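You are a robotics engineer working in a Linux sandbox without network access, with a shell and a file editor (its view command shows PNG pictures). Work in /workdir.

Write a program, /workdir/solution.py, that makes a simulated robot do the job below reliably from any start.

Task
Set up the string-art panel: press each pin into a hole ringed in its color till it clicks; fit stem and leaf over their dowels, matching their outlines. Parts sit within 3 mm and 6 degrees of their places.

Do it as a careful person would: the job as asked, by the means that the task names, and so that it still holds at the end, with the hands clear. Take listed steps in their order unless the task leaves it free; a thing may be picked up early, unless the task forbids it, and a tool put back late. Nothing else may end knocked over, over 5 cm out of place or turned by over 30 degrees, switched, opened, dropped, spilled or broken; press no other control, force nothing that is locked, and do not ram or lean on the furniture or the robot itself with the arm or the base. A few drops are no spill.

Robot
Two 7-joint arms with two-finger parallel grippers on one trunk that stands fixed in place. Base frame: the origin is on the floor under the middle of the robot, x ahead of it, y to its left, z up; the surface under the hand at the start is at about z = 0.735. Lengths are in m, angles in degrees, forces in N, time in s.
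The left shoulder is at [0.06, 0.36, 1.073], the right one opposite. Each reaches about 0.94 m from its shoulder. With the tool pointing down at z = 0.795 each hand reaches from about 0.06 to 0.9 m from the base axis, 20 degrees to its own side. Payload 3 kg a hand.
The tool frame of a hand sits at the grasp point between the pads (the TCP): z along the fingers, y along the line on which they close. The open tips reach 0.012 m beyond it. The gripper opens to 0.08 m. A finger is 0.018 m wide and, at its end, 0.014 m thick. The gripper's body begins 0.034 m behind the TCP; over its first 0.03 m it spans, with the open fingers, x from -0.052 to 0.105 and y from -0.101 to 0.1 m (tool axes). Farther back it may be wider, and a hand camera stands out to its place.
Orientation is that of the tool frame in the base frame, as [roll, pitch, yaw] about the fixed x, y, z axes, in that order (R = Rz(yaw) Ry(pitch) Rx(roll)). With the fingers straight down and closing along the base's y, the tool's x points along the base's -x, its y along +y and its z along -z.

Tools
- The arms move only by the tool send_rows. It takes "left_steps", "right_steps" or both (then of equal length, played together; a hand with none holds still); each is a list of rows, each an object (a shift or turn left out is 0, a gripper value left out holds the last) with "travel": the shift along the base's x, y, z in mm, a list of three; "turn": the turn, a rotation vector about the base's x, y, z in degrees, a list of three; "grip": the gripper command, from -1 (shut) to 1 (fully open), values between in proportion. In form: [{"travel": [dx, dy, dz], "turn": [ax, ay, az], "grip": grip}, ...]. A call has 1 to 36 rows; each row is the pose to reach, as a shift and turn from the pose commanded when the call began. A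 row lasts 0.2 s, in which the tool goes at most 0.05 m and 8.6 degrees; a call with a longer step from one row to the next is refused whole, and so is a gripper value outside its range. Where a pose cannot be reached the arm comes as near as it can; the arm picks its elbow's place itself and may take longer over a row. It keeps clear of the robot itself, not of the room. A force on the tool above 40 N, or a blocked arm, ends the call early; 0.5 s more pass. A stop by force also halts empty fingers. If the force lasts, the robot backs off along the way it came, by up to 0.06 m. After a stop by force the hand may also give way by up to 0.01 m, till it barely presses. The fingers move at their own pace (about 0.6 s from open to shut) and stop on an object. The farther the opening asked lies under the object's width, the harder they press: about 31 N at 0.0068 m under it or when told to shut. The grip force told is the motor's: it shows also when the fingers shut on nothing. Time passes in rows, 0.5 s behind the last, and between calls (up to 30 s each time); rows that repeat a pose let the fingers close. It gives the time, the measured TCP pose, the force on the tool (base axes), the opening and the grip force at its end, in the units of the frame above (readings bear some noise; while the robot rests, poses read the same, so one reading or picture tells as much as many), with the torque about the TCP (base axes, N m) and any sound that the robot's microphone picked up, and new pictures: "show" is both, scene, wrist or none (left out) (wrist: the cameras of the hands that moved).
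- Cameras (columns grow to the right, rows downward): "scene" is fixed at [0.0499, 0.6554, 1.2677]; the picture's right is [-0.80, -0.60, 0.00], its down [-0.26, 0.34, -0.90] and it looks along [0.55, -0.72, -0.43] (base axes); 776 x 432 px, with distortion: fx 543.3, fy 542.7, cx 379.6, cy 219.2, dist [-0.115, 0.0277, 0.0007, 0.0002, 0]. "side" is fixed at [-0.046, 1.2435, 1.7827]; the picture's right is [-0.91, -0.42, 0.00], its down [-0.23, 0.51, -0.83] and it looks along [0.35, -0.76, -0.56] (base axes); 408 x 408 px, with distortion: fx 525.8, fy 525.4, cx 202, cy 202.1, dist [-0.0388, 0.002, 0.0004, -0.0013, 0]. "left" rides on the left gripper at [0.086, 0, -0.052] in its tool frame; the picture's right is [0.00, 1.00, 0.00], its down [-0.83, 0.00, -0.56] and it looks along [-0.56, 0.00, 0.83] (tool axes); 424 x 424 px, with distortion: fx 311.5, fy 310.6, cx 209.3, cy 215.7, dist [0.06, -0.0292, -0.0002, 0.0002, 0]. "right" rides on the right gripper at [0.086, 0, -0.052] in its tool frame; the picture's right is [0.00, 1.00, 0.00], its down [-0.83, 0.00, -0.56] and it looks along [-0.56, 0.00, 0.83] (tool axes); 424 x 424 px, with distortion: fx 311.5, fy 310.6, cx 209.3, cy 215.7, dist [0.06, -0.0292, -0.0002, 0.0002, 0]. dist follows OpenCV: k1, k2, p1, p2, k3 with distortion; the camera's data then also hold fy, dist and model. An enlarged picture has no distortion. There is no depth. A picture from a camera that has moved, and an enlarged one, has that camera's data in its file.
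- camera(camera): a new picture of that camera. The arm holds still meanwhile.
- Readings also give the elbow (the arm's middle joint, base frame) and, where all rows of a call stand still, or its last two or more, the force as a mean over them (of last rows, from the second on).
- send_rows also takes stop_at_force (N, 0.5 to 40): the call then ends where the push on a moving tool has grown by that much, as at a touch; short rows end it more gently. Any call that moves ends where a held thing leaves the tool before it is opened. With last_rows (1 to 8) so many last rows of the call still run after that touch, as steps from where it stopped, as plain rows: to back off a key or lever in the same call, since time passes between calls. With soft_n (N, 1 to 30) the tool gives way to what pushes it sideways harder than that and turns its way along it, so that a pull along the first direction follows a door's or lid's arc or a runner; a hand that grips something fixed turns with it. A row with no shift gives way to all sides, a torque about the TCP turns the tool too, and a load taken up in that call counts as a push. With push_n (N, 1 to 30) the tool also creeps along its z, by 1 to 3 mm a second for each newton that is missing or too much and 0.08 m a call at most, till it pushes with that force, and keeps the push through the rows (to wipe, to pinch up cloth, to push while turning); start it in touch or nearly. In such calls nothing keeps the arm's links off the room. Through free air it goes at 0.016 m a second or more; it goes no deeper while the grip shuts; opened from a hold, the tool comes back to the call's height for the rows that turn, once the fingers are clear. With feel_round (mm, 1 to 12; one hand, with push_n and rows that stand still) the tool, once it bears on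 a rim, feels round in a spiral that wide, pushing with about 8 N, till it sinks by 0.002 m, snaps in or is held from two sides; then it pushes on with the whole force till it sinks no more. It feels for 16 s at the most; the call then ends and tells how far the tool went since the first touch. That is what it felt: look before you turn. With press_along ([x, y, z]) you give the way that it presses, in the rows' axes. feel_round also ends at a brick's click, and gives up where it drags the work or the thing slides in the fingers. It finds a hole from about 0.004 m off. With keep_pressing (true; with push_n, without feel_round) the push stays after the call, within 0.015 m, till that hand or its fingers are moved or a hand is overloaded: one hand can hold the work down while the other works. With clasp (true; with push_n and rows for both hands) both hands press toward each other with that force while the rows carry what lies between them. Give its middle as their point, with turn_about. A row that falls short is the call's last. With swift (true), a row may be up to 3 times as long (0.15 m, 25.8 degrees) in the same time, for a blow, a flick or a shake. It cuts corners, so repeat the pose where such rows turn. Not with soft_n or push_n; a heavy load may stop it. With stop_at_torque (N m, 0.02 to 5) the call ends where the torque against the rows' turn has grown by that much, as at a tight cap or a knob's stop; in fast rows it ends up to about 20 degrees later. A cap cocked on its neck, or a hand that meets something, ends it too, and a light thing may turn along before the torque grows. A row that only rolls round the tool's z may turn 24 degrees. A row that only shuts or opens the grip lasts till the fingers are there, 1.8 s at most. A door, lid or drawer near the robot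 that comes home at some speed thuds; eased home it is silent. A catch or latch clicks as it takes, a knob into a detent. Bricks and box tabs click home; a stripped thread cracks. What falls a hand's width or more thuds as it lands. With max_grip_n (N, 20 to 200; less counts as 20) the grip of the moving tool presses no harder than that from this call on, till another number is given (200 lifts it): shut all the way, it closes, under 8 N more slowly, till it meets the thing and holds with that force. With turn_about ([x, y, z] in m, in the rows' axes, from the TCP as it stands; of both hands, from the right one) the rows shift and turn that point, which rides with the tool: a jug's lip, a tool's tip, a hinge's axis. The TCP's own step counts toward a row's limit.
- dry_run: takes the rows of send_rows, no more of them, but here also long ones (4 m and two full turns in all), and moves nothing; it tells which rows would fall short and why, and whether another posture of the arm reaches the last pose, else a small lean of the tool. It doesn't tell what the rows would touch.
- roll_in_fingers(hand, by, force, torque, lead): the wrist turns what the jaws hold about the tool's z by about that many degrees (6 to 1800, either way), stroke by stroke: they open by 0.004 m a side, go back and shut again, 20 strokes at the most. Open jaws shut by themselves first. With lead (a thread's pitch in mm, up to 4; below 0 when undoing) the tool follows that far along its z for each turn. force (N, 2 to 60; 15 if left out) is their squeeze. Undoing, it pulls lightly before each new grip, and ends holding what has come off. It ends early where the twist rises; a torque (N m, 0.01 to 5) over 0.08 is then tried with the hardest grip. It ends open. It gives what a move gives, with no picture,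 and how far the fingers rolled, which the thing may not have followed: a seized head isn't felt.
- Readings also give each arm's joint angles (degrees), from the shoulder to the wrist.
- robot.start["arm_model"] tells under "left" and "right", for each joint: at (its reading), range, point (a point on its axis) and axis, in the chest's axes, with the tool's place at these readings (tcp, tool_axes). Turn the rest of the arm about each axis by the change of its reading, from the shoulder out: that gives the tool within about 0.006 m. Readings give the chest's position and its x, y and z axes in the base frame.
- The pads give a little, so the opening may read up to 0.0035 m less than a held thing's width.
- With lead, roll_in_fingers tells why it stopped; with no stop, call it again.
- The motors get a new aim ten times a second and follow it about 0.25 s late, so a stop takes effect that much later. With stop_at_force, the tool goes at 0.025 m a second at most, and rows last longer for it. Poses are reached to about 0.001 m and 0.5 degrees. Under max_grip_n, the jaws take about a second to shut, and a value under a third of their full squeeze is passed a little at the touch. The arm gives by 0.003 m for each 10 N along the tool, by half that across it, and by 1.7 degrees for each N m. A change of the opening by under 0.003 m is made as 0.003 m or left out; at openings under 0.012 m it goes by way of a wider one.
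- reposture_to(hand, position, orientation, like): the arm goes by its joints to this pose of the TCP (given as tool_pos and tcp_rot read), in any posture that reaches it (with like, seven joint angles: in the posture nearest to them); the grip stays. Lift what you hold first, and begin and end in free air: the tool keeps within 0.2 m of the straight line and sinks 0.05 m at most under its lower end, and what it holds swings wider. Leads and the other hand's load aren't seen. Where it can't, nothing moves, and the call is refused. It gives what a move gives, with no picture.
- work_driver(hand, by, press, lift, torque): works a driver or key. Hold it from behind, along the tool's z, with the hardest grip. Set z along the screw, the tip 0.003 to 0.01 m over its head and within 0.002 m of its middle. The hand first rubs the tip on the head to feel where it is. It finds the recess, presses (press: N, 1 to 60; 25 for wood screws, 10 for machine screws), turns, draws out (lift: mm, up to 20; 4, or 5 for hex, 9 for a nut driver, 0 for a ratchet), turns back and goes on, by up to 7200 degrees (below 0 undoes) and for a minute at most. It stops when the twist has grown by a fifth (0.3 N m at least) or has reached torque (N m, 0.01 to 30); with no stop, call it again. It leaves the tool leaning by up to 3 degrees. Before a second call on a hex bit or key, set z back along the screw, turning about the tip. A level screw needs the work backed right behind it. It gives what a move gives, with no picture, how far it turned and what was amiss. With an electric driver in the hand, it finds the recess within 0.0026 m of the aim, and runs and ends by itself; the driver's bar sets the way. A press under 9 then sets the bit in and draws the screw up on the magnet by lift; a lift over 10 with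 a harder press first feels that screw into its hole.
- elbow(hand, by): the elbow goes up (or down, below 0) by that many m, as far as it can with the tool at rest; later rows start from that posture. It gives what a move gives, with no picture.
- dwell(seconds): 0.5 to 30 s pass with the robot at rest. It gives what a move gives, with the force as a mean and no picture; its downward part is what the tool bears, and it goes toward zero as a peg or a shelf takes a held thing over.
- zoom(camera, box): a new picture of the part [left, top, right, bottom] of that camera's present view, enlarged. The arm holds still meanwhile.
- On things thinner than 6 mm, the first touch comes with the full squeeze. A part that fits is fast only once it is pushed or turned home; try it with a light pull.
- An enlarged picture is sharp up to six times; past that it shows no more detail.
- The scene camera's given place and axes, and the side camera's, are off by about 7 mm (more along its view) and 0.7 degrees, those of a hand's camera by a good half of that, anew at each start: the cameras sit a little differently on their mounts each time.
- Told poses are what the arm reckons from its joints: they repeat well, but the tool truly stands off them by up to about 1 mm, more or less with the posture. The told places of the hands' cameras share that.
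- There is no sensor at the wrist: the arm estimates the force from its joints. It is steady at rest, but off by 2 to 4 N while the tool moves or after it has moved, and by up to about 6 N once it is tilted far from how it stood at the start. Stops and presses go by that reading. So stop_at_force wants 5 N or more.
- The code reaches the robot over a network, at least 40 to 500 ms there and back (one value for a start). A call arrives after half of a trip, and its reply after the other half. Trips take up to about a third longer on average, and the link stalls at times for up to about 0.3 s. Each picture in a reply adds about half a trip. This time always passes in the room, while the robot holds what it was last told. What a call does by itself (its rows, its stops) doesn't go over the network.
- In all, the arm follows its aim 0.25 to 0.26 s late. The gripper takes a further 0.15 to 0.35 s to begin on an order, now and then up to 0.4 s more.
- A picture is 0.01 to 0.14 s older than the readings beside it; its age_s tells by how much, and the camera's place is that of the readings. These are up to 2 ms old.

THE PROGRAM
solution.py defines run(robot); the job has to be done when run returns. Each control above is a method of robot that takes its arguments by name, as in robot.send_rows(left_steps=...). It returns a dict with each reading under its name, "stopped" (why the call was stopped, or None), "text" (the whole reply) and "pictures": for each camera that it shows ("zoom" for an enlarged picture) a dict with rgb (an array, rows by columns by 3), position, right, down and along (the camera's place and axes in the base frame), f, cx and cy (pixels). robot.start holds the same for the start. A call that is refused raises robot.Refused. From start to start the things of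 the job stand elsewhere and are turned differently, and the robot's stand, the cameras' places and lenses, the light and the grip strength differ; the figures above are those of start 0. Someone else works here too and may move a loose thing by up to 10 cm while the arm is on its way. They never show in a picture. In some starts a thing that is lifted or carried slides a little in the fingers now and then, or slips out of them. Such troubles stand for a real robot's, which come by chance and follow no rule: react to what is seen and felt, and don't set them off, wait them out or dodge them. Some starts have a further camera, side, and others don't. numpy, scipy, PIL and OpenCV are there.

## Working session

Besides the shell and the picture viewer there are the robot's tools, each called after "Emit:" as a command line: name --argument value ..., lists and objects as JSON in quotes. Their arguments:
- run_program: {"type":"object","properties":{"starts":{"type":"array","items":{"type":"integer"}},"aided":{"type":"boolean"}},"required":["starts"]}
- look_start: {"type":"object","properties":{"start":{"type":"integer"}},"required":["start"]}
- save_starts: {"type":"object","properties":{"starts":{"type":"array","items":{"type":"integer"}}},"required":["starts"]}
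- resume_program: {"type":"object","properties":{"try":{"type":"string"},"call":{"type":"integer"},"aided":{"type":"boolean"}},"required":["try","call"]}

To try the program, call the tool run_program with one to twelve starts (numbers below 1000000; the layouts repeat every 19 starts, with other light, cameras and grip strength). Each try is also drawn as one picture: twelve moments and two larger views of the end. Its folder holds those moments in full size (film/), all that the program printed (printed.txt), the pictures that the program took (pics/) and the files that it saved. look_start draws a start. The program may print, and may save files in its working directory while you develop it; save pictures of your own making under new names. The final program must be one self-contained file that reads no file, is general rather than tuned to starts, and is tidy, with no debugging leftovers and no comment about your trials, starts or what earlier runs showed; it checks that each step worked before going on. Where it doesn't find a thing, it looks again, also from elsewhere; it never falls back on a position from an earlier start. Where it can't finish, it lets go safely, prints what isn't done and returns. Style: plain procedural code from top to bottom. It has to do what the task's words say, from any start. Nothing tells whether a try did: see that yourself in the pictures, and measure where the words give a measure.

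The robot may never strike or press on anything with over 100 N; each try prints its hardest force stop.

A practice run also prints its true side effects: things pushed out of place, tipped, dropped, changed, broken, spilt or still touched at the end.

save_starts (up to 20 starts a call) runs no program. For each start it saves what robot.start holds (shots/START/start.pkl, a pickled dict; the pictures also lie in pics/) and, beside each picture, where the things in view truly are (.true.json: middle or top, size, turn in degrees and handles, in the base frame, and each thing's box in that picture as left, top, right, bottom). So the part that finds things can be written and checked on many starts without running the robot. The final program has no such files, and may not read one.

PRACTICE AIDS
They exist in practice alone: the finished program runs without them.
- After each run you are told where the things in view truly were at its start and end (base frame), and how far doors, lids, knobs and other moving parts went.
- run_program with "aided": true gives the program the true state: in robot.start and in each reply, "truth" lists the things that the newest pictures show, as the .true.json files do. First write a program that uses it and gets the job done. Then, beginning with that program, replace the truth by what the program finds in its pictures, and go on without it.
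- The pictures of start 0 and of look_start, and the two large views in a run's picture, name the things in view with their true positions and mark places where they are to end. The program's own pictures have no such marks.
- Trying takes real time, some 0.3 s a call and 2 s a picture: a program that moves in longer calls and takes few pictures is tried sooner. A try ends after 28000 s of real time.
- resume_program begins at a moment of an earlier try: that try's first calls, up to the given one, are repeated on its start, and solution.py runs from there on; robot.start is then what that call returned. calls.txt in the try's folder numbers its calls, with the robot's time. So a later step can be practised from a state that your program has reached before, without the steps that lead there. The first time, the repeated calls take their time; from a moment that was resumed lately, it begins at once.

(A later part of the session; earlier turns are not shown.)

View /tmp/m0.png

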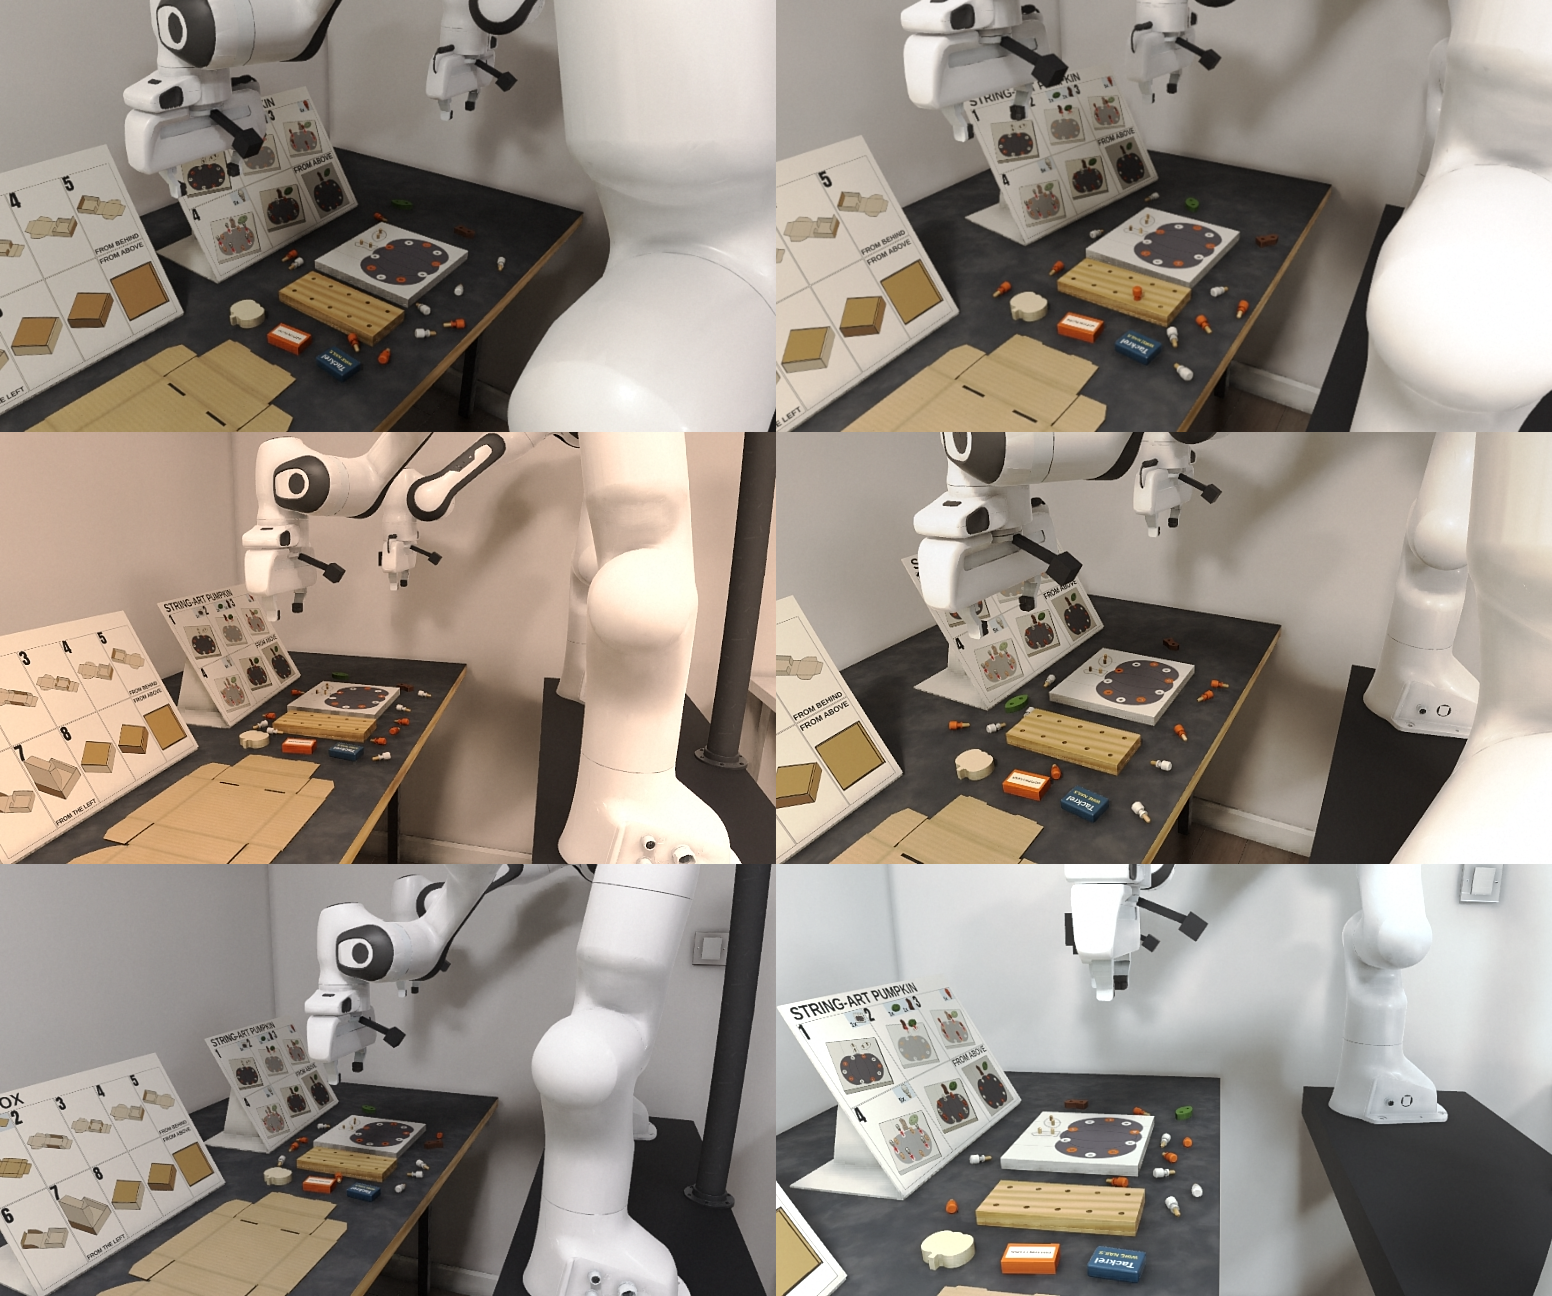

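View /tmp/m6.png

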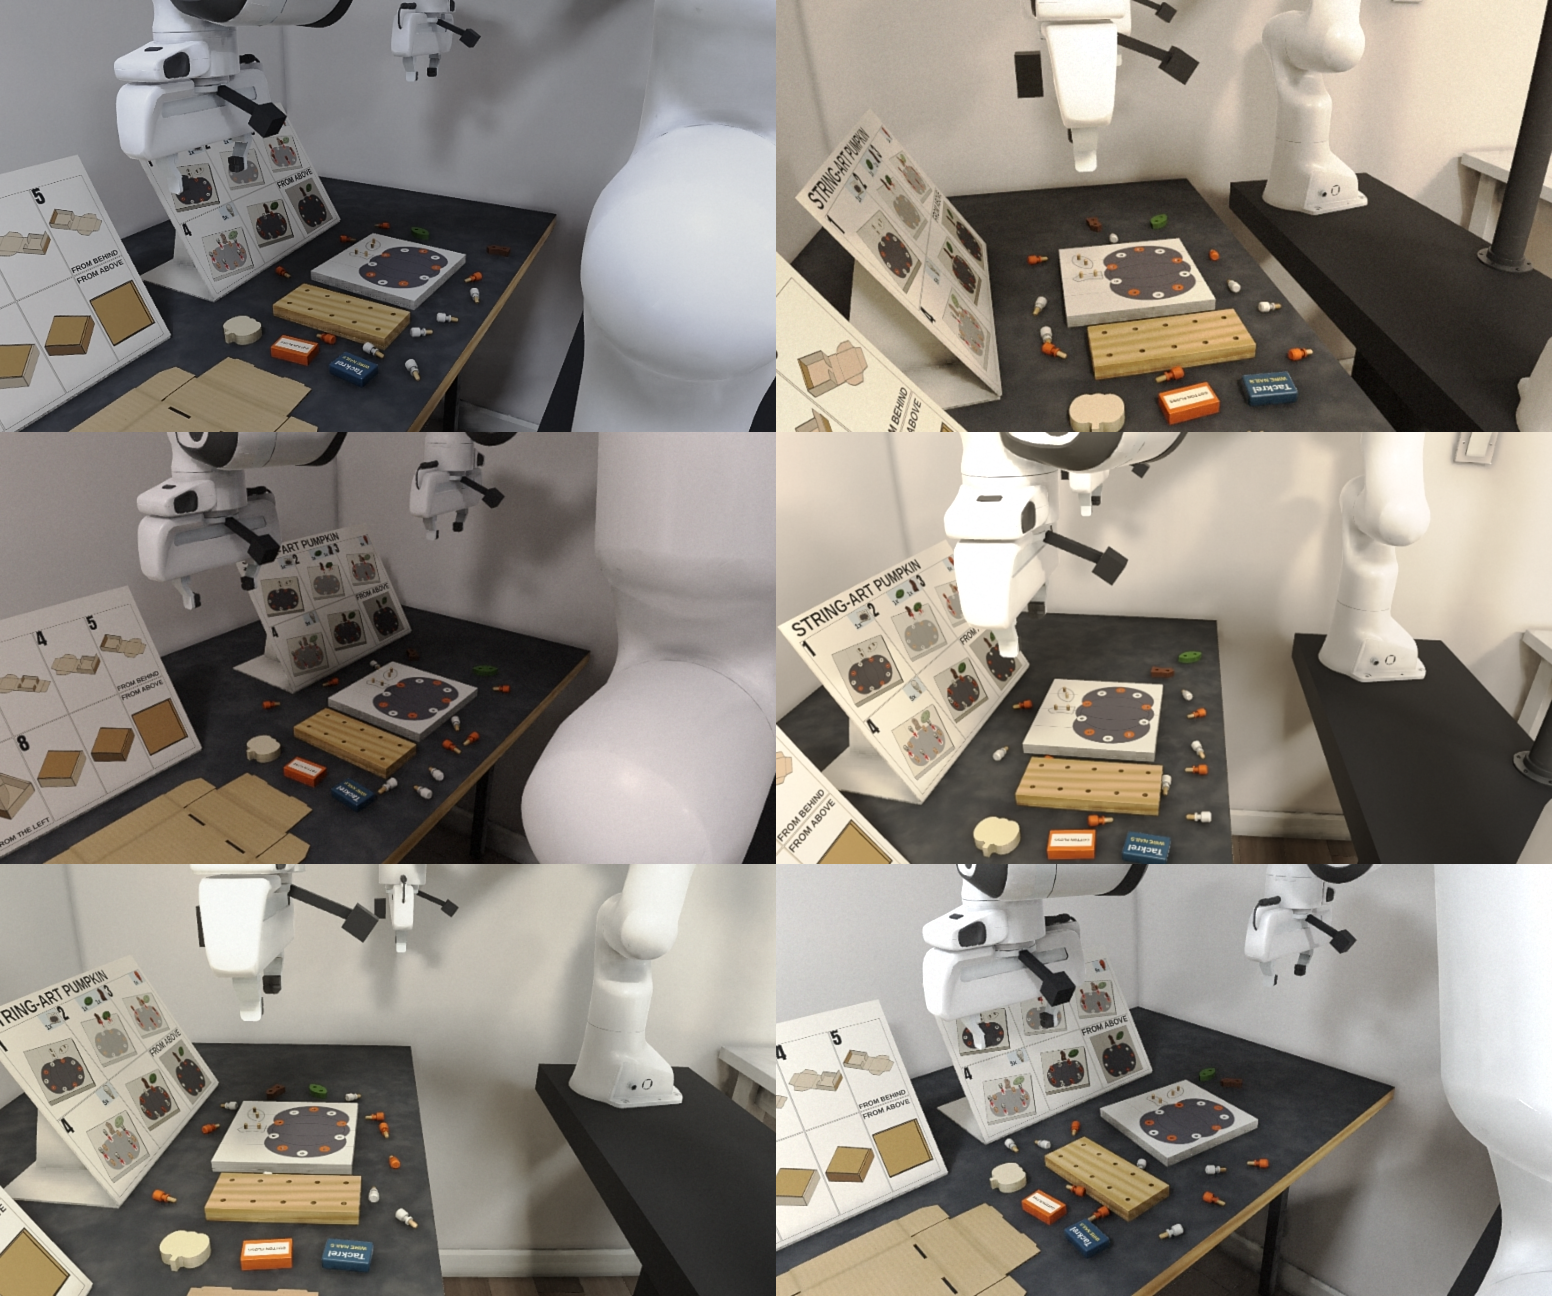

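View /tmp/m12.png

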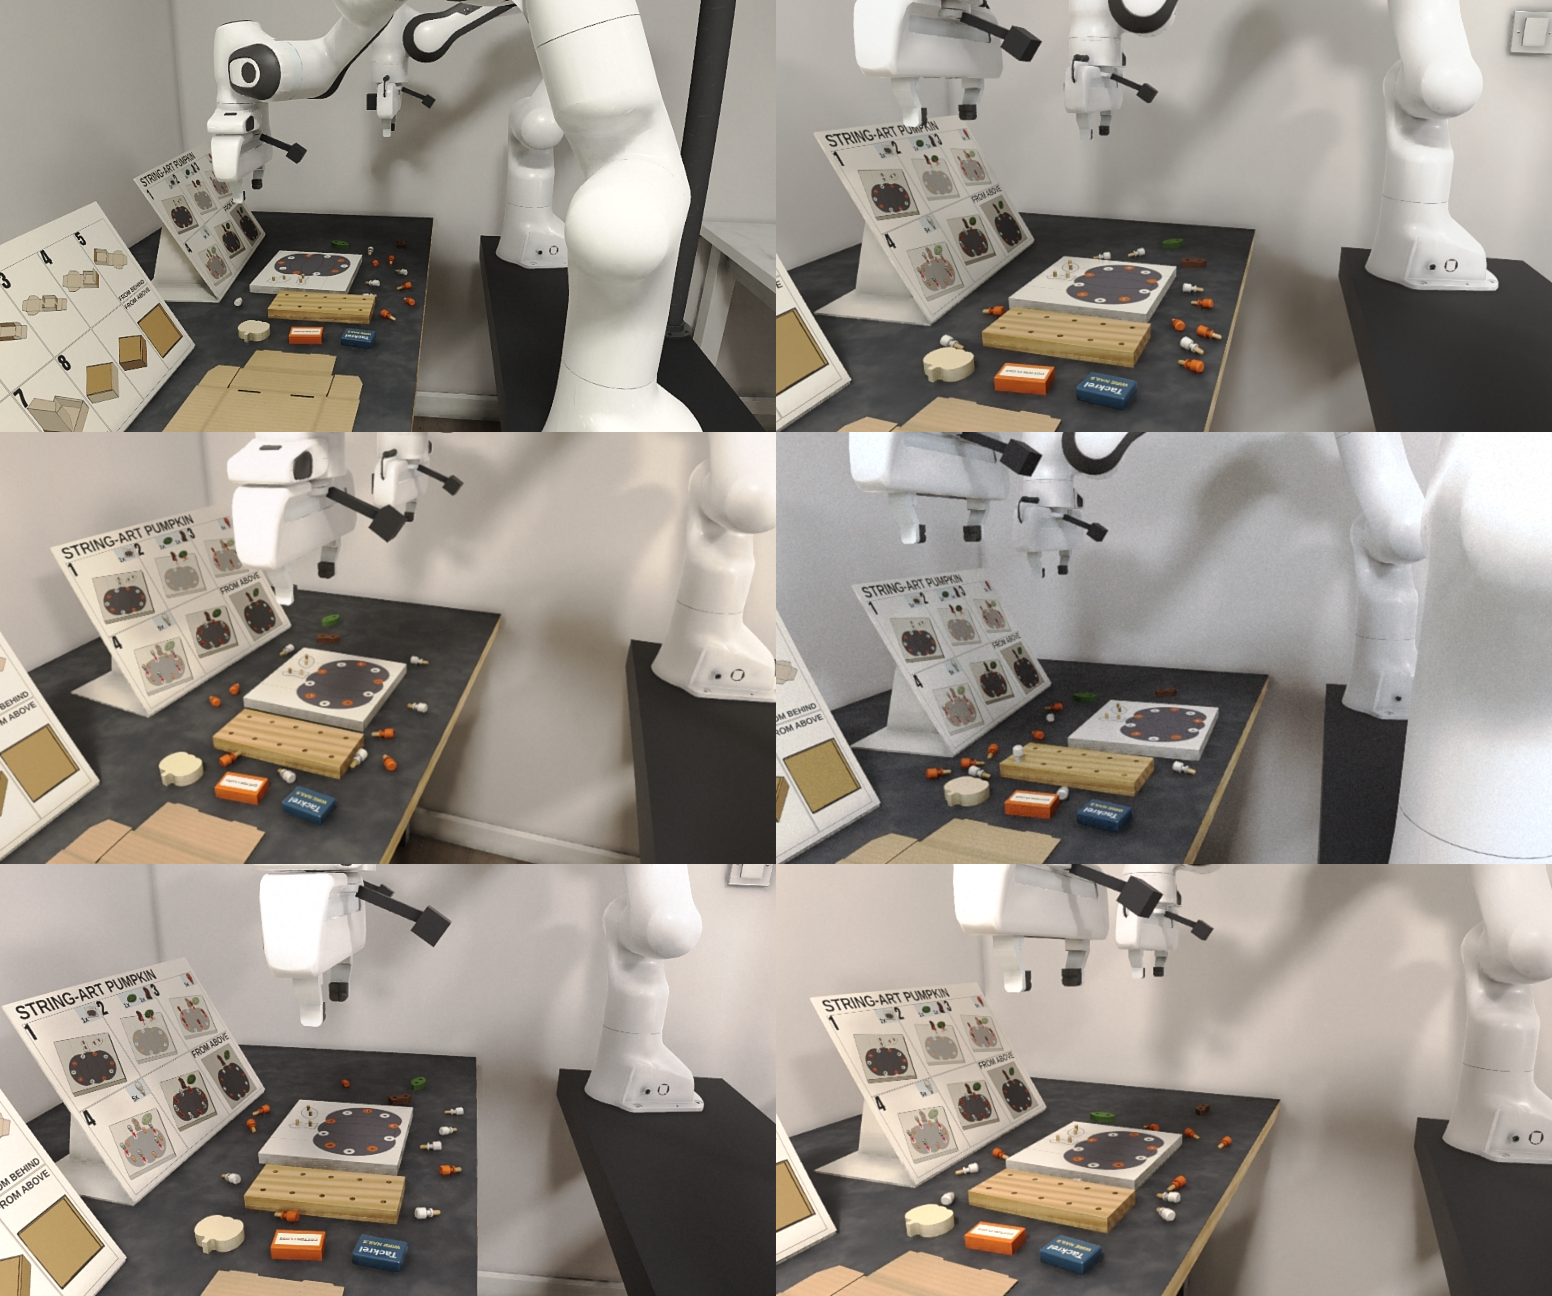

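```bash
mkdir -p /workdir/dev && cd /workdir && cat > dev/base0.py <<'EOF'
import numpy as np, pickle, time
from scipy.spatial.transform import Rotation as Rot
S = {}
LOG = []
def pose(hand):
    r = S['last']
    return np.array(r[hand+'_tool_pos']), Rot.from_euler('xyz', r[hand+'_tcp_rot'], degrees=True).as_matrix()
def down(yaw=0, tilt=0):
    # tilt>0: camera side up
    return Rot.from_euler('z', yaw, degrees=True).as_matrix() @ np.diag([-1.,1,-1]) @ Rot.from_euler('y', tilt, degrees=True).as_matrix()
def move(hand, p, R=None, grip=None, step=0.035, ang=7.0, **kw):
    robot = S['robot']
    p0, R0 = pose(hand)
    if R is None: R = R0
    d = np.array(p) - p0
    rv = Rot.from_matrix(R @ R0.T).as_rotvec(degrees=True)
    n = int(max(1, np.ceil(np.linalg.norm(d)/step), np.ceil(np.linalg.norm(rv)/ang)))
    n = min(n, 35)
    rows = []
    for i in list(range(1, n+1))+[n]:
        row = {'travel': (d*1000*i/n).tolist(), 'turn': (rv*i/n).tolist()}
        if grip is not None: row['grip'] = grip
        rows.append(row)
    t=time.time()
    r = robot.send_rows(**{hand+'_steps': rows}, **kw)
    S['last'] = r
    p1, R1 = pose(hand)
    print('move', hand, np.round(p,4), 'err', np.round((p1-p)*1000,1), np.round(Rot.from_matrix(R1@R.T).as_rotvec(degrees=True),2), r['stopped'], 'clock', r['clock'], 'F', r[hand+'_wrist_force'], 'q', r[hand+'_joint angles'], 'rt %.1f'%(time.time()-t))
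    return r
def snap(cam, name, box=None):
    robot = S['robot']
    t=time.time()
    r = robot.zoom(camera=cam, box=box) if box else robot.camera(camera=cam)
    pic = r['pictures']['zoom' if box else cam]
    print('snap', name, pic['rgb'].shape, pic['f'], pic['cx'], pic['cy'], 'rt %.1f'%(time.time()-t))
    LOG.append(dict(name=name, pic=pic, read={k:v for k,v in S['last'].items() if k not in ('pictures',)}, reply={k:v for k,v in r.items() if k!='pictures'}))
    return pic
def begin(robot):
    S['robot']=robot; S['last']=robot.start
def end():
    pickle.dump(LOG, open('log.pkl','wb'))
EOF
cat dev/base0.py > solution.py; cat >> solution.py <<'EOF'
def run(robot):
    begin(robot)
    print([m for m in dir(robot) if not m.startswith('_')])
    print(robot.start.get('truth'))
    r=move('right', [0.60,-0.09,0.90], down(0,34))
    print(r['text']); print(list(r))
    snap('right','a')
    snap('right','a_full',[0,0,424,424])
    print(LOG[-1]['reply'])
    snap('right','a_half',[106,212,318,424])
    snap('right','a_wide',[0,100,424,312])
    move('right', [0.43,-0.206,0.80], down(0,0))
    snap('right','b_full',[0,0,424,424])
    snap('right','b_z',[162,140,262,240])
    move('right', [0.56,-0.284,0.80], down(0,34))
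    snap('right','c_full',[0,0,424,424])
    move('right', [0.75,-0.32,0.80], down(0,34))
    snap('right','d_full',[0,0,424,424])
    move('right', [0.60,-0.1,0.95], down(0,-15))
    snap('right','e_full',[0,0,424,424])
    end()
EOF
```

```text
(no output)
```

Emit:
run_program --starts '[0]' --aided true

```text
start 0: the program ran to its end; ended at 13 s after 14 calls; force stops 0; side effects: none; picture: runs/002_start0/film.png
truly, at the start (base frame, m): string-art panel middle [0.568, -0.09, 0.749], turned -90.0 degrees; stem cutout middle [0.516, -0.284, 0.741], turned 75.0 degrees; leaf cutout middle [0.705, -0.32, 0.741], turned 12.0 degrees; string pin middle [0.375, 0.014, 0.741], turned 87.0 degrees; string pin middle [0.44, 0.006, 0.741], turned -77.0 degrees; string pin middle [0.417, 0.141, 0.741], turned -123.0 degrees; string pin middle [0.705, 0.035, 0.741], turned 90.0 degrees; string pin middle [0.698, -0.228, 0.741], turned 127.0 degrees; string pin middle [0.398, 0.061, 0.741], turned 176.0 degrees; string pin middle [0.47, 0.148, 0.741], turned -163.0 degrees; string pin middle [0.418, -0.082, 0.741], turned -122.0 degrees; string pin middle [0.736, 0.02, 0.741], turned 137.0 degrees; string pin middle [0.397, -0.206, 0.741], turned 163.0 degrees; pumpkin plaque middle [0.654, 0.201, 0.743], turned -10.0 degrees; floss pack middle [0.553, 0.202, 0.743], turned 7.0 degrees; kit box right front ear middle [0.661, 0.341, 0.736], turned to -0.0 degrees (shut 90.0, open 0.0)
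truly, at the end (base frame, m): string-art panel middle [0.568, -0.09, 0.749], turned -90.0 degrees; stem cutout middle [0.516, -0.284, 0.741], turned 75.0 degrees; leaf cutout middle [0.705, -0.32, 0.741], turned 12.0 degrees; string pin middle [0.375, 0.014, 0.741], turned 87.0 degrees; string pin middle [0.44, 0.006, 0.741], turned -77.0 degrees; string pin middle [0.417, 0.141, 0.741], turned -123.0 degrees; string pin middle [0.705, 0.035, 0.741], turned 90.0 degrees; string pin middle [0.698, -0.228, 0.741], turned 127.0 degrees; string pin middle [0.398, 0.061, 0.741], turned 176.0 degrees; string pin middle [0.47, 0.148, 0.741], turned -163.0 degrees; string pin middle [0.418, -0.082, 0.741], turned -122.0 degrees; string pin middle [0.736, 0.02, 0.741], turned 137.0 degrees; string pin middle [0.397, -0.206, 0.741], turned 163.0 degrees; pumpkin plaque middle [0.654, 0.201, 0.743], turned -10.0 degrees; floss pack middle [0.553, 0.202, 0.743], turned 7.0 degrees; kit box right front ear middle [0.661, 0.341, 0.736], turned to -0.0 degrees (shut 90.0, open 0.0)
truly, parts that move: kit box right front ear turns from 90 (shut) to 0 (open) degrees: -0 at the start, -0 to -0 on the way, -0 at the end
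e': [0.014, 0.014, 0.033], 'yaw': -123.0, 'tilt': 81, 'foot_top_z': [0.73, 0.752]}, {'name': 'string pin', 'centre': [0.705, 0.035, 0.741], 'size': [0.014, 0.014, 0.033], 'yaw': 90.0, 'tilt': 81, 'foot_top_z': [0.732, 0.751]}, {'name': 'string pin', 'centre': [0.698, -0.228, 0.741], 'size': [0.014, 0.014, 0.033], 'yaw': 127.0, 'tilt': 81, 'foot_top_z': [0.73, 0.752]}, {'name': 'string pin', 'centre': [0.398, 0.061, 0.741], 'size': [0.014, 0.014, 0.033], 'yaw': 176.0, 'tilt': 81, 'foot_top_z': [0.73, 0.752]}, {'name': 'string pin', 'centre': [0.47, 0.148, 0.741], 'size': [0.014, 0.014, 0.033], 'yaw': -163.0, 'tilt': 81, 'foot_top_z': [0.73, 0.752]}, {'name': 'string pin', 'centre': [0.418, -0.082, 0.741], 'size': [0.014, 0.014, 0.033], 'yaw': -122.0, 'tilt': 81, 'foot_top_z': [0.73, 0.752]}, {'name': 'string pin', 'centre': [0.736, 0.02, 0.741], 'size': [0.014, 0.014, 0.033], 'yaw': 137.0, 'tilt': 81, 'foot_top_z': [0.73, 0.752]}, {'name': 'string pin', 'centre': [0.397, -0.206, 0.741], 'size': [0.014, 0.014, 0.033], 'yaw': 163.0, 'tilt': 81, 'foot_top_z': [0.73, 0.752]}, {'name': 'pin holder', 'centre': [0.548, 0.09, 0.745], 'size': [0.084, 0.2, 0.02], 'yaw': -90.0, 'tilt': 0, 'foot_top_z': [0.735, 0.755]}, {'name': 'pumpkin plaque', 'centre': [0.654, 0.201, 0.743], 'size': [0.057, 0.053, 0.016], 'yaw': -10.0, 'tilt': 0, 'foot_top_z': [0.735, 0.751]}, {'name': 'floss pack', 'centre': [0.553, 0.202, 0.743], 'size': [0.058, 0.034, 0.016], 'yaw': 7.0, 'tilt': 0, 'foot_top_z': [0.735, 0.751]}]}
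snap a_half (424, 424, 3) 627.1 206.6 9.5 rt 0.3
snap a_wide (424, 424, 3) 318.0 209.3 216.6 rt 0.3
move right [ 0.43  -0.206  0.8  ] err [-0.2  0.3  0.4] [ 0.2 -0.2 -0.2] None clock 5.2 F [2.0, 0.5, 0.9] q [16.6, 12.4, 5.0, 155.1, -4.5, 12.4, 26.1] rt 1.0
snap b_full (424, 424, 3) 317.2 209.3 215.4 rt 0.5
snap b_z (424, 424, 3) 1320.2 200.5 320.6 rt 0.3
move right [ 0.56  -0.284  0.8  ] err [-0.3 -0.4 -0.4] [0.25 0.2  0.23] None clock 7.4 F [0.4, 0.0, -0.8] q [2.7, 36.2, 4.8, 107.4, 1.5, 70.4, 6.2] rt 0.9
snap c_full (424, 424, 3) 317.2 209.3 215.4 rt 0.3
move right [ 0.75 -0.32  0.8 ] err [-15.9   2.9  -0.5] [-0.17 -0.3   0.21] None clock 9.7 F [-0.9, 1.0, -0.5] q [2.7, 81.9, 1.9, 22.5, -0.1, 109.3, 3.4] rt 0.9
snap d_full (424, 424, 3) 317.2 209.3 215.4 rt 0.4
move right [ 0.6  -0.1   0.95] err [-1.2  0.8  0.6] [ 0.29  0.2  -0.32] None clock 13.2 F [1.1, 0.6, 0.3] q [23.4, 12.5, 3.0, 125.6, -14.5, 29.2, 38.4] rt 1.2
snap e_full (424, 424, 3) 317.2 209.3 215.4 rt 0.5
```

```bash
cd /workdir/runs/002_start0 && ls . pics film; cut -c1-1500 printed.txt | grep -v "^\[{" | head -50; cat calls.txt | cut -c1-200
cat > /workdir/dev/mont.py <<'EOF'
import sys
from PIL import Image, ImageDraw
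def mont(files, out, cols=3, scale=1.0, labels=None):
    ims=[Image.open(f).convert('RGB') if isinstance(f,str) else Image.fromarray(f).convert('RGB') for f in files]
    w=int(max(i.size[0] for i in ims)*scale); h=int(max(i.size[1] for i in ims)*scale)
    rows=(len(ims)+cols-1)//cols
    W=Image.new('RGB',(w*cols,h*rows))
    for j,im in enumerate(ims):
        im=im.resize((int(im.size[0]*scale),int(im.size[1]*scale)),Image.LANCZOS)
        lab = labels[j] if labels else (files[j].split('/')[-1] if isinstance(files[j],str) else str(j))
        ImageDraw.Draw(im).text((2,2),lab,fill=(255,255,0))
        W.paste(im,((j%cols)*w,(j//cols)*h))
    W.save(out)
if __name__=='__main__':
    mont(sys.argv[4:], sys.argv[1], int(sys.argv[2]), float(sys.argv[3]))
EOF
python3 /workdir/dev/mont.py /tmp/a.png 4 1 $(ls pics/*.png | grep -v 000_)
```

```text
.:
calls.txt
film
film.png
log.pkl
pics
printed.txt
solution.py

film:
00_0s.png
01_0s.png
02_5s.png
03_5s.png
04_5s.png
05_5s.png
06_13s.png
07_13s.png
08_13s.png
09_13s.png
10_13s.png
11_13s.png

pics:
000_left.json
000_left.png
000_right.json
000_right.png
000_scene.json
000_scene.png
000_side.json
000_side.png
002_right.json
002_right.png
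003_zoom.json
003_zoom.png
004_zoom.json
004_zoom.png
005_zoom.json
005_zoom.png
008_zoom.json
008_zoom.png
009_zoom.json
009_zoom.png
011_zoom.json
011_zoom.png
013_zoom.json
013_zoom.png
016_zoom.json
016_zoom.png
['Refused', 'start']
move right [ 0.6  -0.09  0.9 ] err [-0.2 -0.2 -0.3] [-0.   0.1  0.2] None clock 2.3 F [0.0, -1.5, 0.6] q [14.2, 41.1, 10.8, 82.8, 6.2, 88.1, 22.2] rt 0.9
clock: 2.3
left_tool_pos: [0.6515, 0.2414, 0.9945]
left_tcp_rot: [-180.0, 0.0, 180.0]
left_wrist_force: [-1.3, 0.2, -3.2]
left_torque: [-0.09, -0.1, -0.07]
left_width: 0.0799
left_gripper_force: 0.1
left_joint angles: [7.0, 13.9, 4.6, 112.1, -1.4, 54.1, 12.2]
left_elbow: [0.2143, 0.334, 1.3598]
right_tool_pos: [0.5998, -0.0902, 0.8997]
right_tcp_rot: [180.0, -34.1, -179.8]
right_wrist_force: [0.0, -1.5, 0.6]
right_torque: [0.06, -0.13, -0.2]
right_width: 0.0799
right_gripper_force: 0.0
right_joint angles: [14.2, 41.1, 10.8, 82.8, 6.2, 88.1, 22.2]
right_elbow: [0.317, -0.279, 1.2579]
right joints allow a turn about the tool's z of: [110.0, -260.0]
chest position: [0.0002, 0.0001, 1.073]
chest axes: [[1.0, 0.0001, 0.0], [-0.0001, 1.0, 0.0], [0.0, 0.0, 1.0]]
['stopped', 'text', 'clock', 'left_tool_pos', 'left_tcp_rot', 'left_wrist_force', 'left_torque', 'left_width', 'left_gripper_force', 'left_joint angles', 'left_elbow', 'right_tool_pos', 'right_tcp_rot', 'right_wrist_force', 'right_torque', 'right_width', 'right_gripper_force', 'right_joint angles', 'right_elbow', "right joints allow a turn about the tool's z of", 'chest position', 'chest axes', 'truth', 'pictures']
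snap a (424, 424, 3) 311.5 209.3 215.7 rt 0.4
snap a_full (424, 424, 3) 317.2 209.3 215.4 rt 0.3
{'stopped': None, 'text': '1.02 times; it has an f, cx and cy of its own', '1.02 times; it has an f, cx and cy of its own': '', 'truth': [{'name': 'string-art panel', 'centre': [0.568, -0.09, 0.749], 'size': [0.21, 0.21, 0.028], 'yaw': -90.0, 'tilt': 0, 'foot_top_z': [0.735, 0.763]}, {'name': 'stem cutout', 'centre': [0.516, -0.284, 0.741], 'size': [0.024, 0.045, 0.012], 'yaw': 75.0, 'tilt': 0, 'foot_top_z': [0.735, 0.747]}, {'name': 'leaf cutout', 'centre': [0.705, -0.32, 0.741], 'size': [0.055, 0.028, 0.012], 'yaw': 12.0, 'tilt': 0, 'foot_top_z': [0.735, 0.747]}, {'name': 'string pin', 'centre': [0.375, 0.014, 0.741], 'size': [0.014, 0.014, 0.033], 'yaw': 87.0, 'tilt': 81, 'foot_top_z': [0.73, 0.752]}, {'name': 'string pin', 'centre': [0.44, 0.006, 0.741], 'size': [0.014, 0.014, 0.033], 'yaw': -77.0, 'tilt': 81, 'foot_top_z': [0.73, 0.752]}, {'name': 'string pin', 'centre': [0.417, 0.141, 0.741], 'size': [0.014, 0.014, 0.033], 'yaw': -123.0, 'tilt': 81, 'foot_top_z': [0.73, 0.752]}, {'name': 'string pin', 'centre': [0.705, 0.035, 0.741], 'size': [0.014, 0.014, 0.033], 'yaw': 90.0, 'tilt': 81, 'foot_top_z': [0.732, 0.751]}, {'name': 'string pin', 'centre': [0.698, -0.228, 0.741], 'size': [0.014, 0.014, 0.033], 'yaw': 127.0, 'tilt': 81, 'foot_top_z': [0.73, 0.752]}, {'name': 'string pin', 'centre': [0.398, 0.061, 0.741], 'size': [0.014, 0.014, 0.033], 'yaw': 176.0, 'tilt': 81, 'foot_top_z': [0.73, 0.752]}, {'name': 'string pin', 'centre': [0.47, 0.148, 0.741], 'size': [0.014,
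snap a_half (424, 424, 3) 627.1 206.6 9.5 rt 0.3
snap a_wide (424, 424, 3) 318.0 209.3 216.6 rt 0.3
move right [ 0.43  -0.206  0.8  ] err [-0.2  0.3  0.4] [ 0.2 -0.2 -0.2] None clock 5.2 F [2.0, 0.5, 0.9] q [16.6, 12.4, 5.0, 155.1, -4.5, 12.4, 26.1] rt 1.0
snap b_full (424, 424, 3) 317.2 209.3 215.4 rt 0.5
snap b_z (424, 424, 3) 1320.2 200.5 320.6 rt 0.3
move right [ 0.56  -0.284  0.8  ] err [-0.3 -0.4 -0.4] [0.25 0.2  0.23] None clock 7.4 F [0.4, 0.0, -0.8] q [2.7, 36.2, 4.8, 107.4, 1.5, 70.4, 6.2] rt 0.9
snap c_full (424, 424, 3) 317.2 209.3 215.4 rt 0.3
move right [ 0.75 -0.32  0.8 ] err [-15.9   2.9  -0.5] [-0.17 -0.3   0.21] None clock 9.7 F [-0.9, 1.0, -0.5] q [2.7, 81.9, 1.9, 22.5, -0.1, 109.3, 3.4] rt 0.9
snap d_full (424, 424, 3) 317.2 209.3 215.4 rt 0.4
move right [ 0.6  -0.1   0.95] err [-1.2  0.8  0.6] [ 0.29  0.2  -0.32] None clock 13.2 F [1.1, 0.6, 0.3] q [23.4, 12.5, 3.0, 125.6, -14.5, 29.2, 38.4] rt 1.2
snap e_full (424, 424, 3) 317.2 209.3 215.4 rt 0.5
1 2.3 s send_rows
2 2.5 s camera
3 2.6 s zoom
4 2.8 s zoom
5 3.0 s zoom
6 5.2 s send_rows
7 5.4 s zoom
8 5.5 s zoom
9 7.4 s send_rows
10 7.5 s zoom
11 9.7 s send_rows
12 9.8 s zoom
13 13.2 s send_rows
14 13.3 s zoom
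```

View /tmp/a.png

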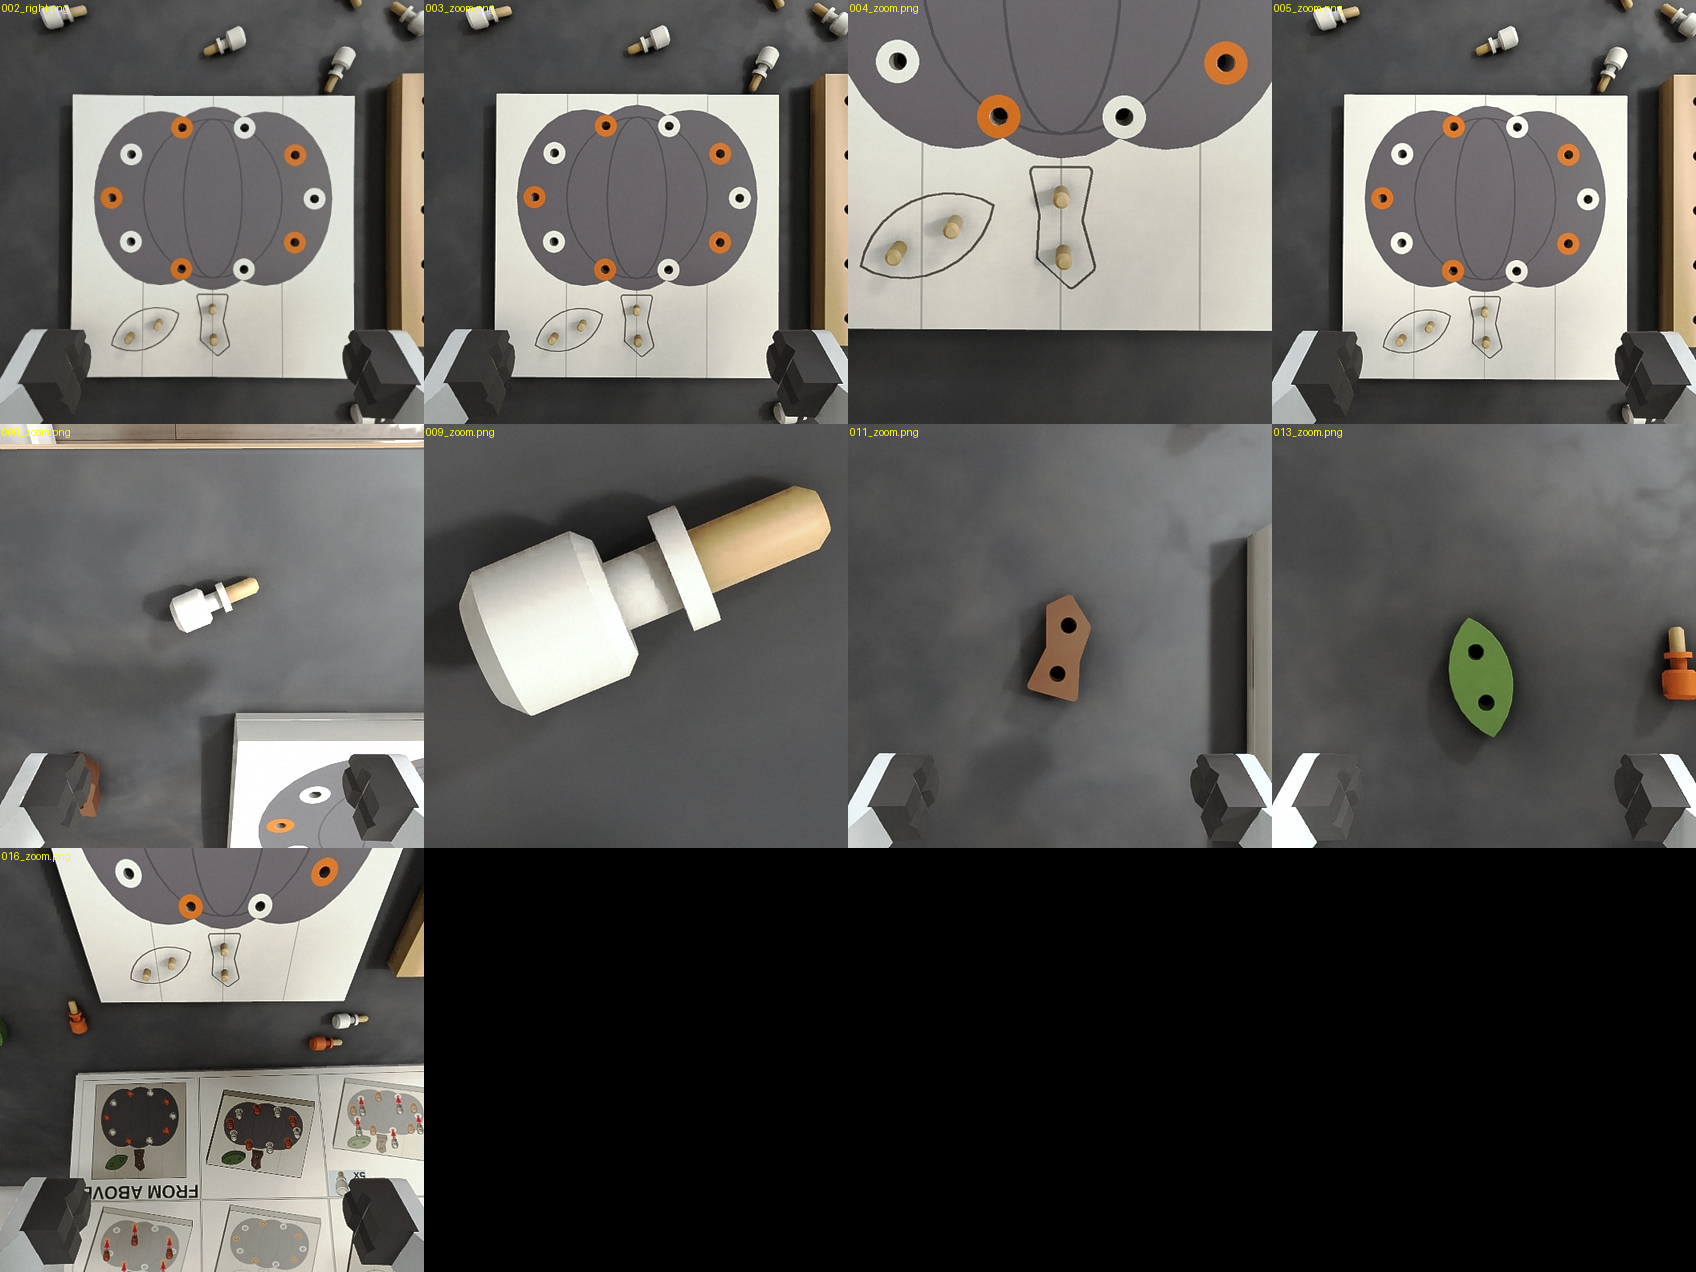

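```bash
cd /workdir && sed -i "s/^    print('move'/    note('move'/; s/^    print('snap'/    note('snap'/" dev/base0.py && cat >> dev/base0.py <<'EOF'
def note(*a):
    with open('notes.txt','a') as f: print(*a, file=f)
def grip(hand, w, **kw):
    r = S['robot'].send_rows(**{hand+'_steps':[{'grip': w/0.04-1}]*2}, **kw); S['last']=r
    note('grip',hand,w,r[hand+'_width'],r[hand+'_gripper_force'],r['stopped'],r['clock'])
    return r
CAM=np.array([0.086,0,-0.052]); VIEW=np.array([-0.562,0,0.827])
def look(hand, target, dist, R):
    return move(hand, np.array(target)-R@(CAM+VIEW*dist), R)
def tiles(hand,name):
    for i,b in enumerate([[0,0,212,212],[212,0,424,212],[0,212,212,424],[212,212,424,424]]): snap(hand,f'{name}_t{i}',b)
def frame(z,x):
    z=np.array(z,float); z/=np.linalg.norm(z); x=np.array(x,float); x-=z*(x@z); x/=np.linalg.norm(x)
    return np.column_stack([x,np.cross(z,x),z])
FULL=[0,0,424,424]
EOF
cat dev/base0.py > solution.py; cat >> solution.py <<'EOF'
def run(robot):
    begin(robot)
    P=[t for t in robot.start['truth'] if t['name']=='string-art panel'][0]['centre']
    P=np.array([P[0]-0.02,P[1],0.763])
    move('left',[0.45,0.42,1.05],down())
    k=0
    for yaw,tilt,d in [(0,34,0.25),(0,10,0.25),(0,0,0.2),(0,20,0.18),(45,20,0.22),(90,20,0.22),(90,0,0.22),(45,0,0.22),(-45,20,0.22),(-90,20,0.22),(-90,0,0.22),(-45,0,0.22)]:
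        look('right',P,d,down(yaw,tilt)); snap('right',f'cal_right_{k}',FULL); tiles('right',f'cal_right_{k}'); k+=1
    look('right',P+[0.02,0.05,0],0.16,down(0,34))
    for w in (0.08,0.04,0.0):
        grip('right',w); snap('right',f'fing{w}',FULL)
        u=int(w*1600)
        snap('right',f'fing{w}_l',[max(0,209-u-70),314,max(0,209-u-70)+110,424]); snap('right',f'fing{w}_r',[min(424,209+u+70)-110,314,min(424,209+u+70),424])
    grip('right',0.08)
    move('right',[0.45,-0.42,1.05],down())
    k=0
    for yaw,tilt,d in [(0,10,0.25),(0,0,0.2),(0,20,0.18),(45,20,0.22),(45,0,0.22),(-45,20,0.22),(-90,20,0.22),(-90,0,0.22),(-45,0,0.22)]:
        look('left',P,d,down(yaw,tilt)); snap('left',f'cal_left_{k}',FULL); tiles('left',f'cal_left_{k}'); k+=1
    move('left',[0.5,0.25,1.05],down(-90,0))
    move('right',[0.5,-0.2,1.0],down(0,0))
    look('left',[0.5,-0.2,1.08],0.45,down(-90,-56)); snap('left','side',FULL); snap('left','side2',[106,106,318,318])
    move('right',[0.5,-0.2,1.0],down(90,0),grip=-0.5)
    snap('left','back',FULL); snap('left','back2',[106,106,318,318]); snap('left','back3',[172,230,252,310])
    end()
EOF
```

```text
(no output)
```

Emit:
run_program --starts '[0]' --aided true

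```text
start 0: the program ran to its end; ended at 90 s after 151 calls; force stops 0; side effects: none; picture: runs/003_start0/film.png
truly, at the start (base frame, m): string-art panel middle [0.568, -0.09, 0.749], turned -90.0 degrees; stem cutout middle [0.516, -0.284, 0.741], turned 75.0 degrees; leaf cutout middle [0.705, -0.32, 0.741], turned 12.0 degrees; string pin middle [0.375, 0.014, 0.741], turned 87.0 degrees; string pin middle [0.44, 0.006, 0.741], turned -77.0 degrees; string pin middle [0.417, 0.141, 0.741], turned -123.0 degrees; string pin middle [0.705, 0.035, 0.741], turned 90.0 degrees; string pin middle [0.698, -0.228, 0.741], turned 127.0 degrees; string pin middle [0.398, 0.061, 0.741], turned 176.0 degrees; string pin middle [0.47, 0.148, 0.741], turned -163.0 degrees; string pin middle [0.418, -0.082, 0.741], turned -122.0 degrees; string pin middle [0.736, 0.02, 0.741], turned 137.0 degrees; string pin middle [0.397, -0.206, 0.741], turned 163.0 degrees; pumpkin plaque middle [0.654, 0.201, 0.743], turned -10.0 degrees; floss pack middle [0.553, 0.202, 0.743], turned 7.0 degrees; kit box right front ear middle [0.661, 0.341, 0.736], turned to -0.0 degrees (shut 90.0, open 0.0)
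truly, at the end (base frame, m): string-art panel middle [0.568, -0.09, 0.749], turned -90.0 degrees; stem cutout middle [0.516, -0.284, 0.741], turned 75.0 degrees; leaf cutout middle [0.705, -0.32, 0.741], turned 12.0 degrees; string pin middle [0.375, 0.014, 0.741], turned 87.0 degrees; string pin middle [0.44, 0.006, 0.741], turned -77.0 degrees; string pin middle [0.417, 0.141, 0.741], turned -123.0 degrees; string pin middle [0.705, 0.035, 0.741], turned 90.0 degrees; string pin middle [0.698, -0.228, 0.741], turned 127.0 degrees; string pin middle [0.398, 0.061, 0.741], turned 176.0 degrees; string pin middle [0.47, 0.148, 0.741], turned -163.0 degrees; string pin middle [0.418, -0.082, 0.741], turned -122.0 degrees; string pin middle [0.736, 0.02, 0.741], turned 137.0 degrees; string pin middle [0.397, -0.206, 0.741], turned 163.0 degrees; nail tin middle [0.458, 0.2, 0.743], turned -6.0 degrees; floss pack middle [0.553, 0.202, 0.743], turned 7.0 degrees; pin holder middle [0.548, 0.09, 0.745], turned -90.0 degrees
truly, parts that move: kit box right front ear turns from 90 (shut) to 0 (open) degrees: -0 at the start, -0 to -0 on the way, -0 at the end; kit box left side turns from 90 (shut) to 0 (open) degrees: -0 at the start, -0 to -0 on the way, -0 at the end; kit box left front ear turns from 90 (shut) to 0 (open) degrees: -0 at the start, -0 to -0 on the way, -0 at the end; kit box inner wall turns from 90 (shut) to 0 (open) degrees: -0 at the start, -0 to -0 on the way, -0 at the end
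```

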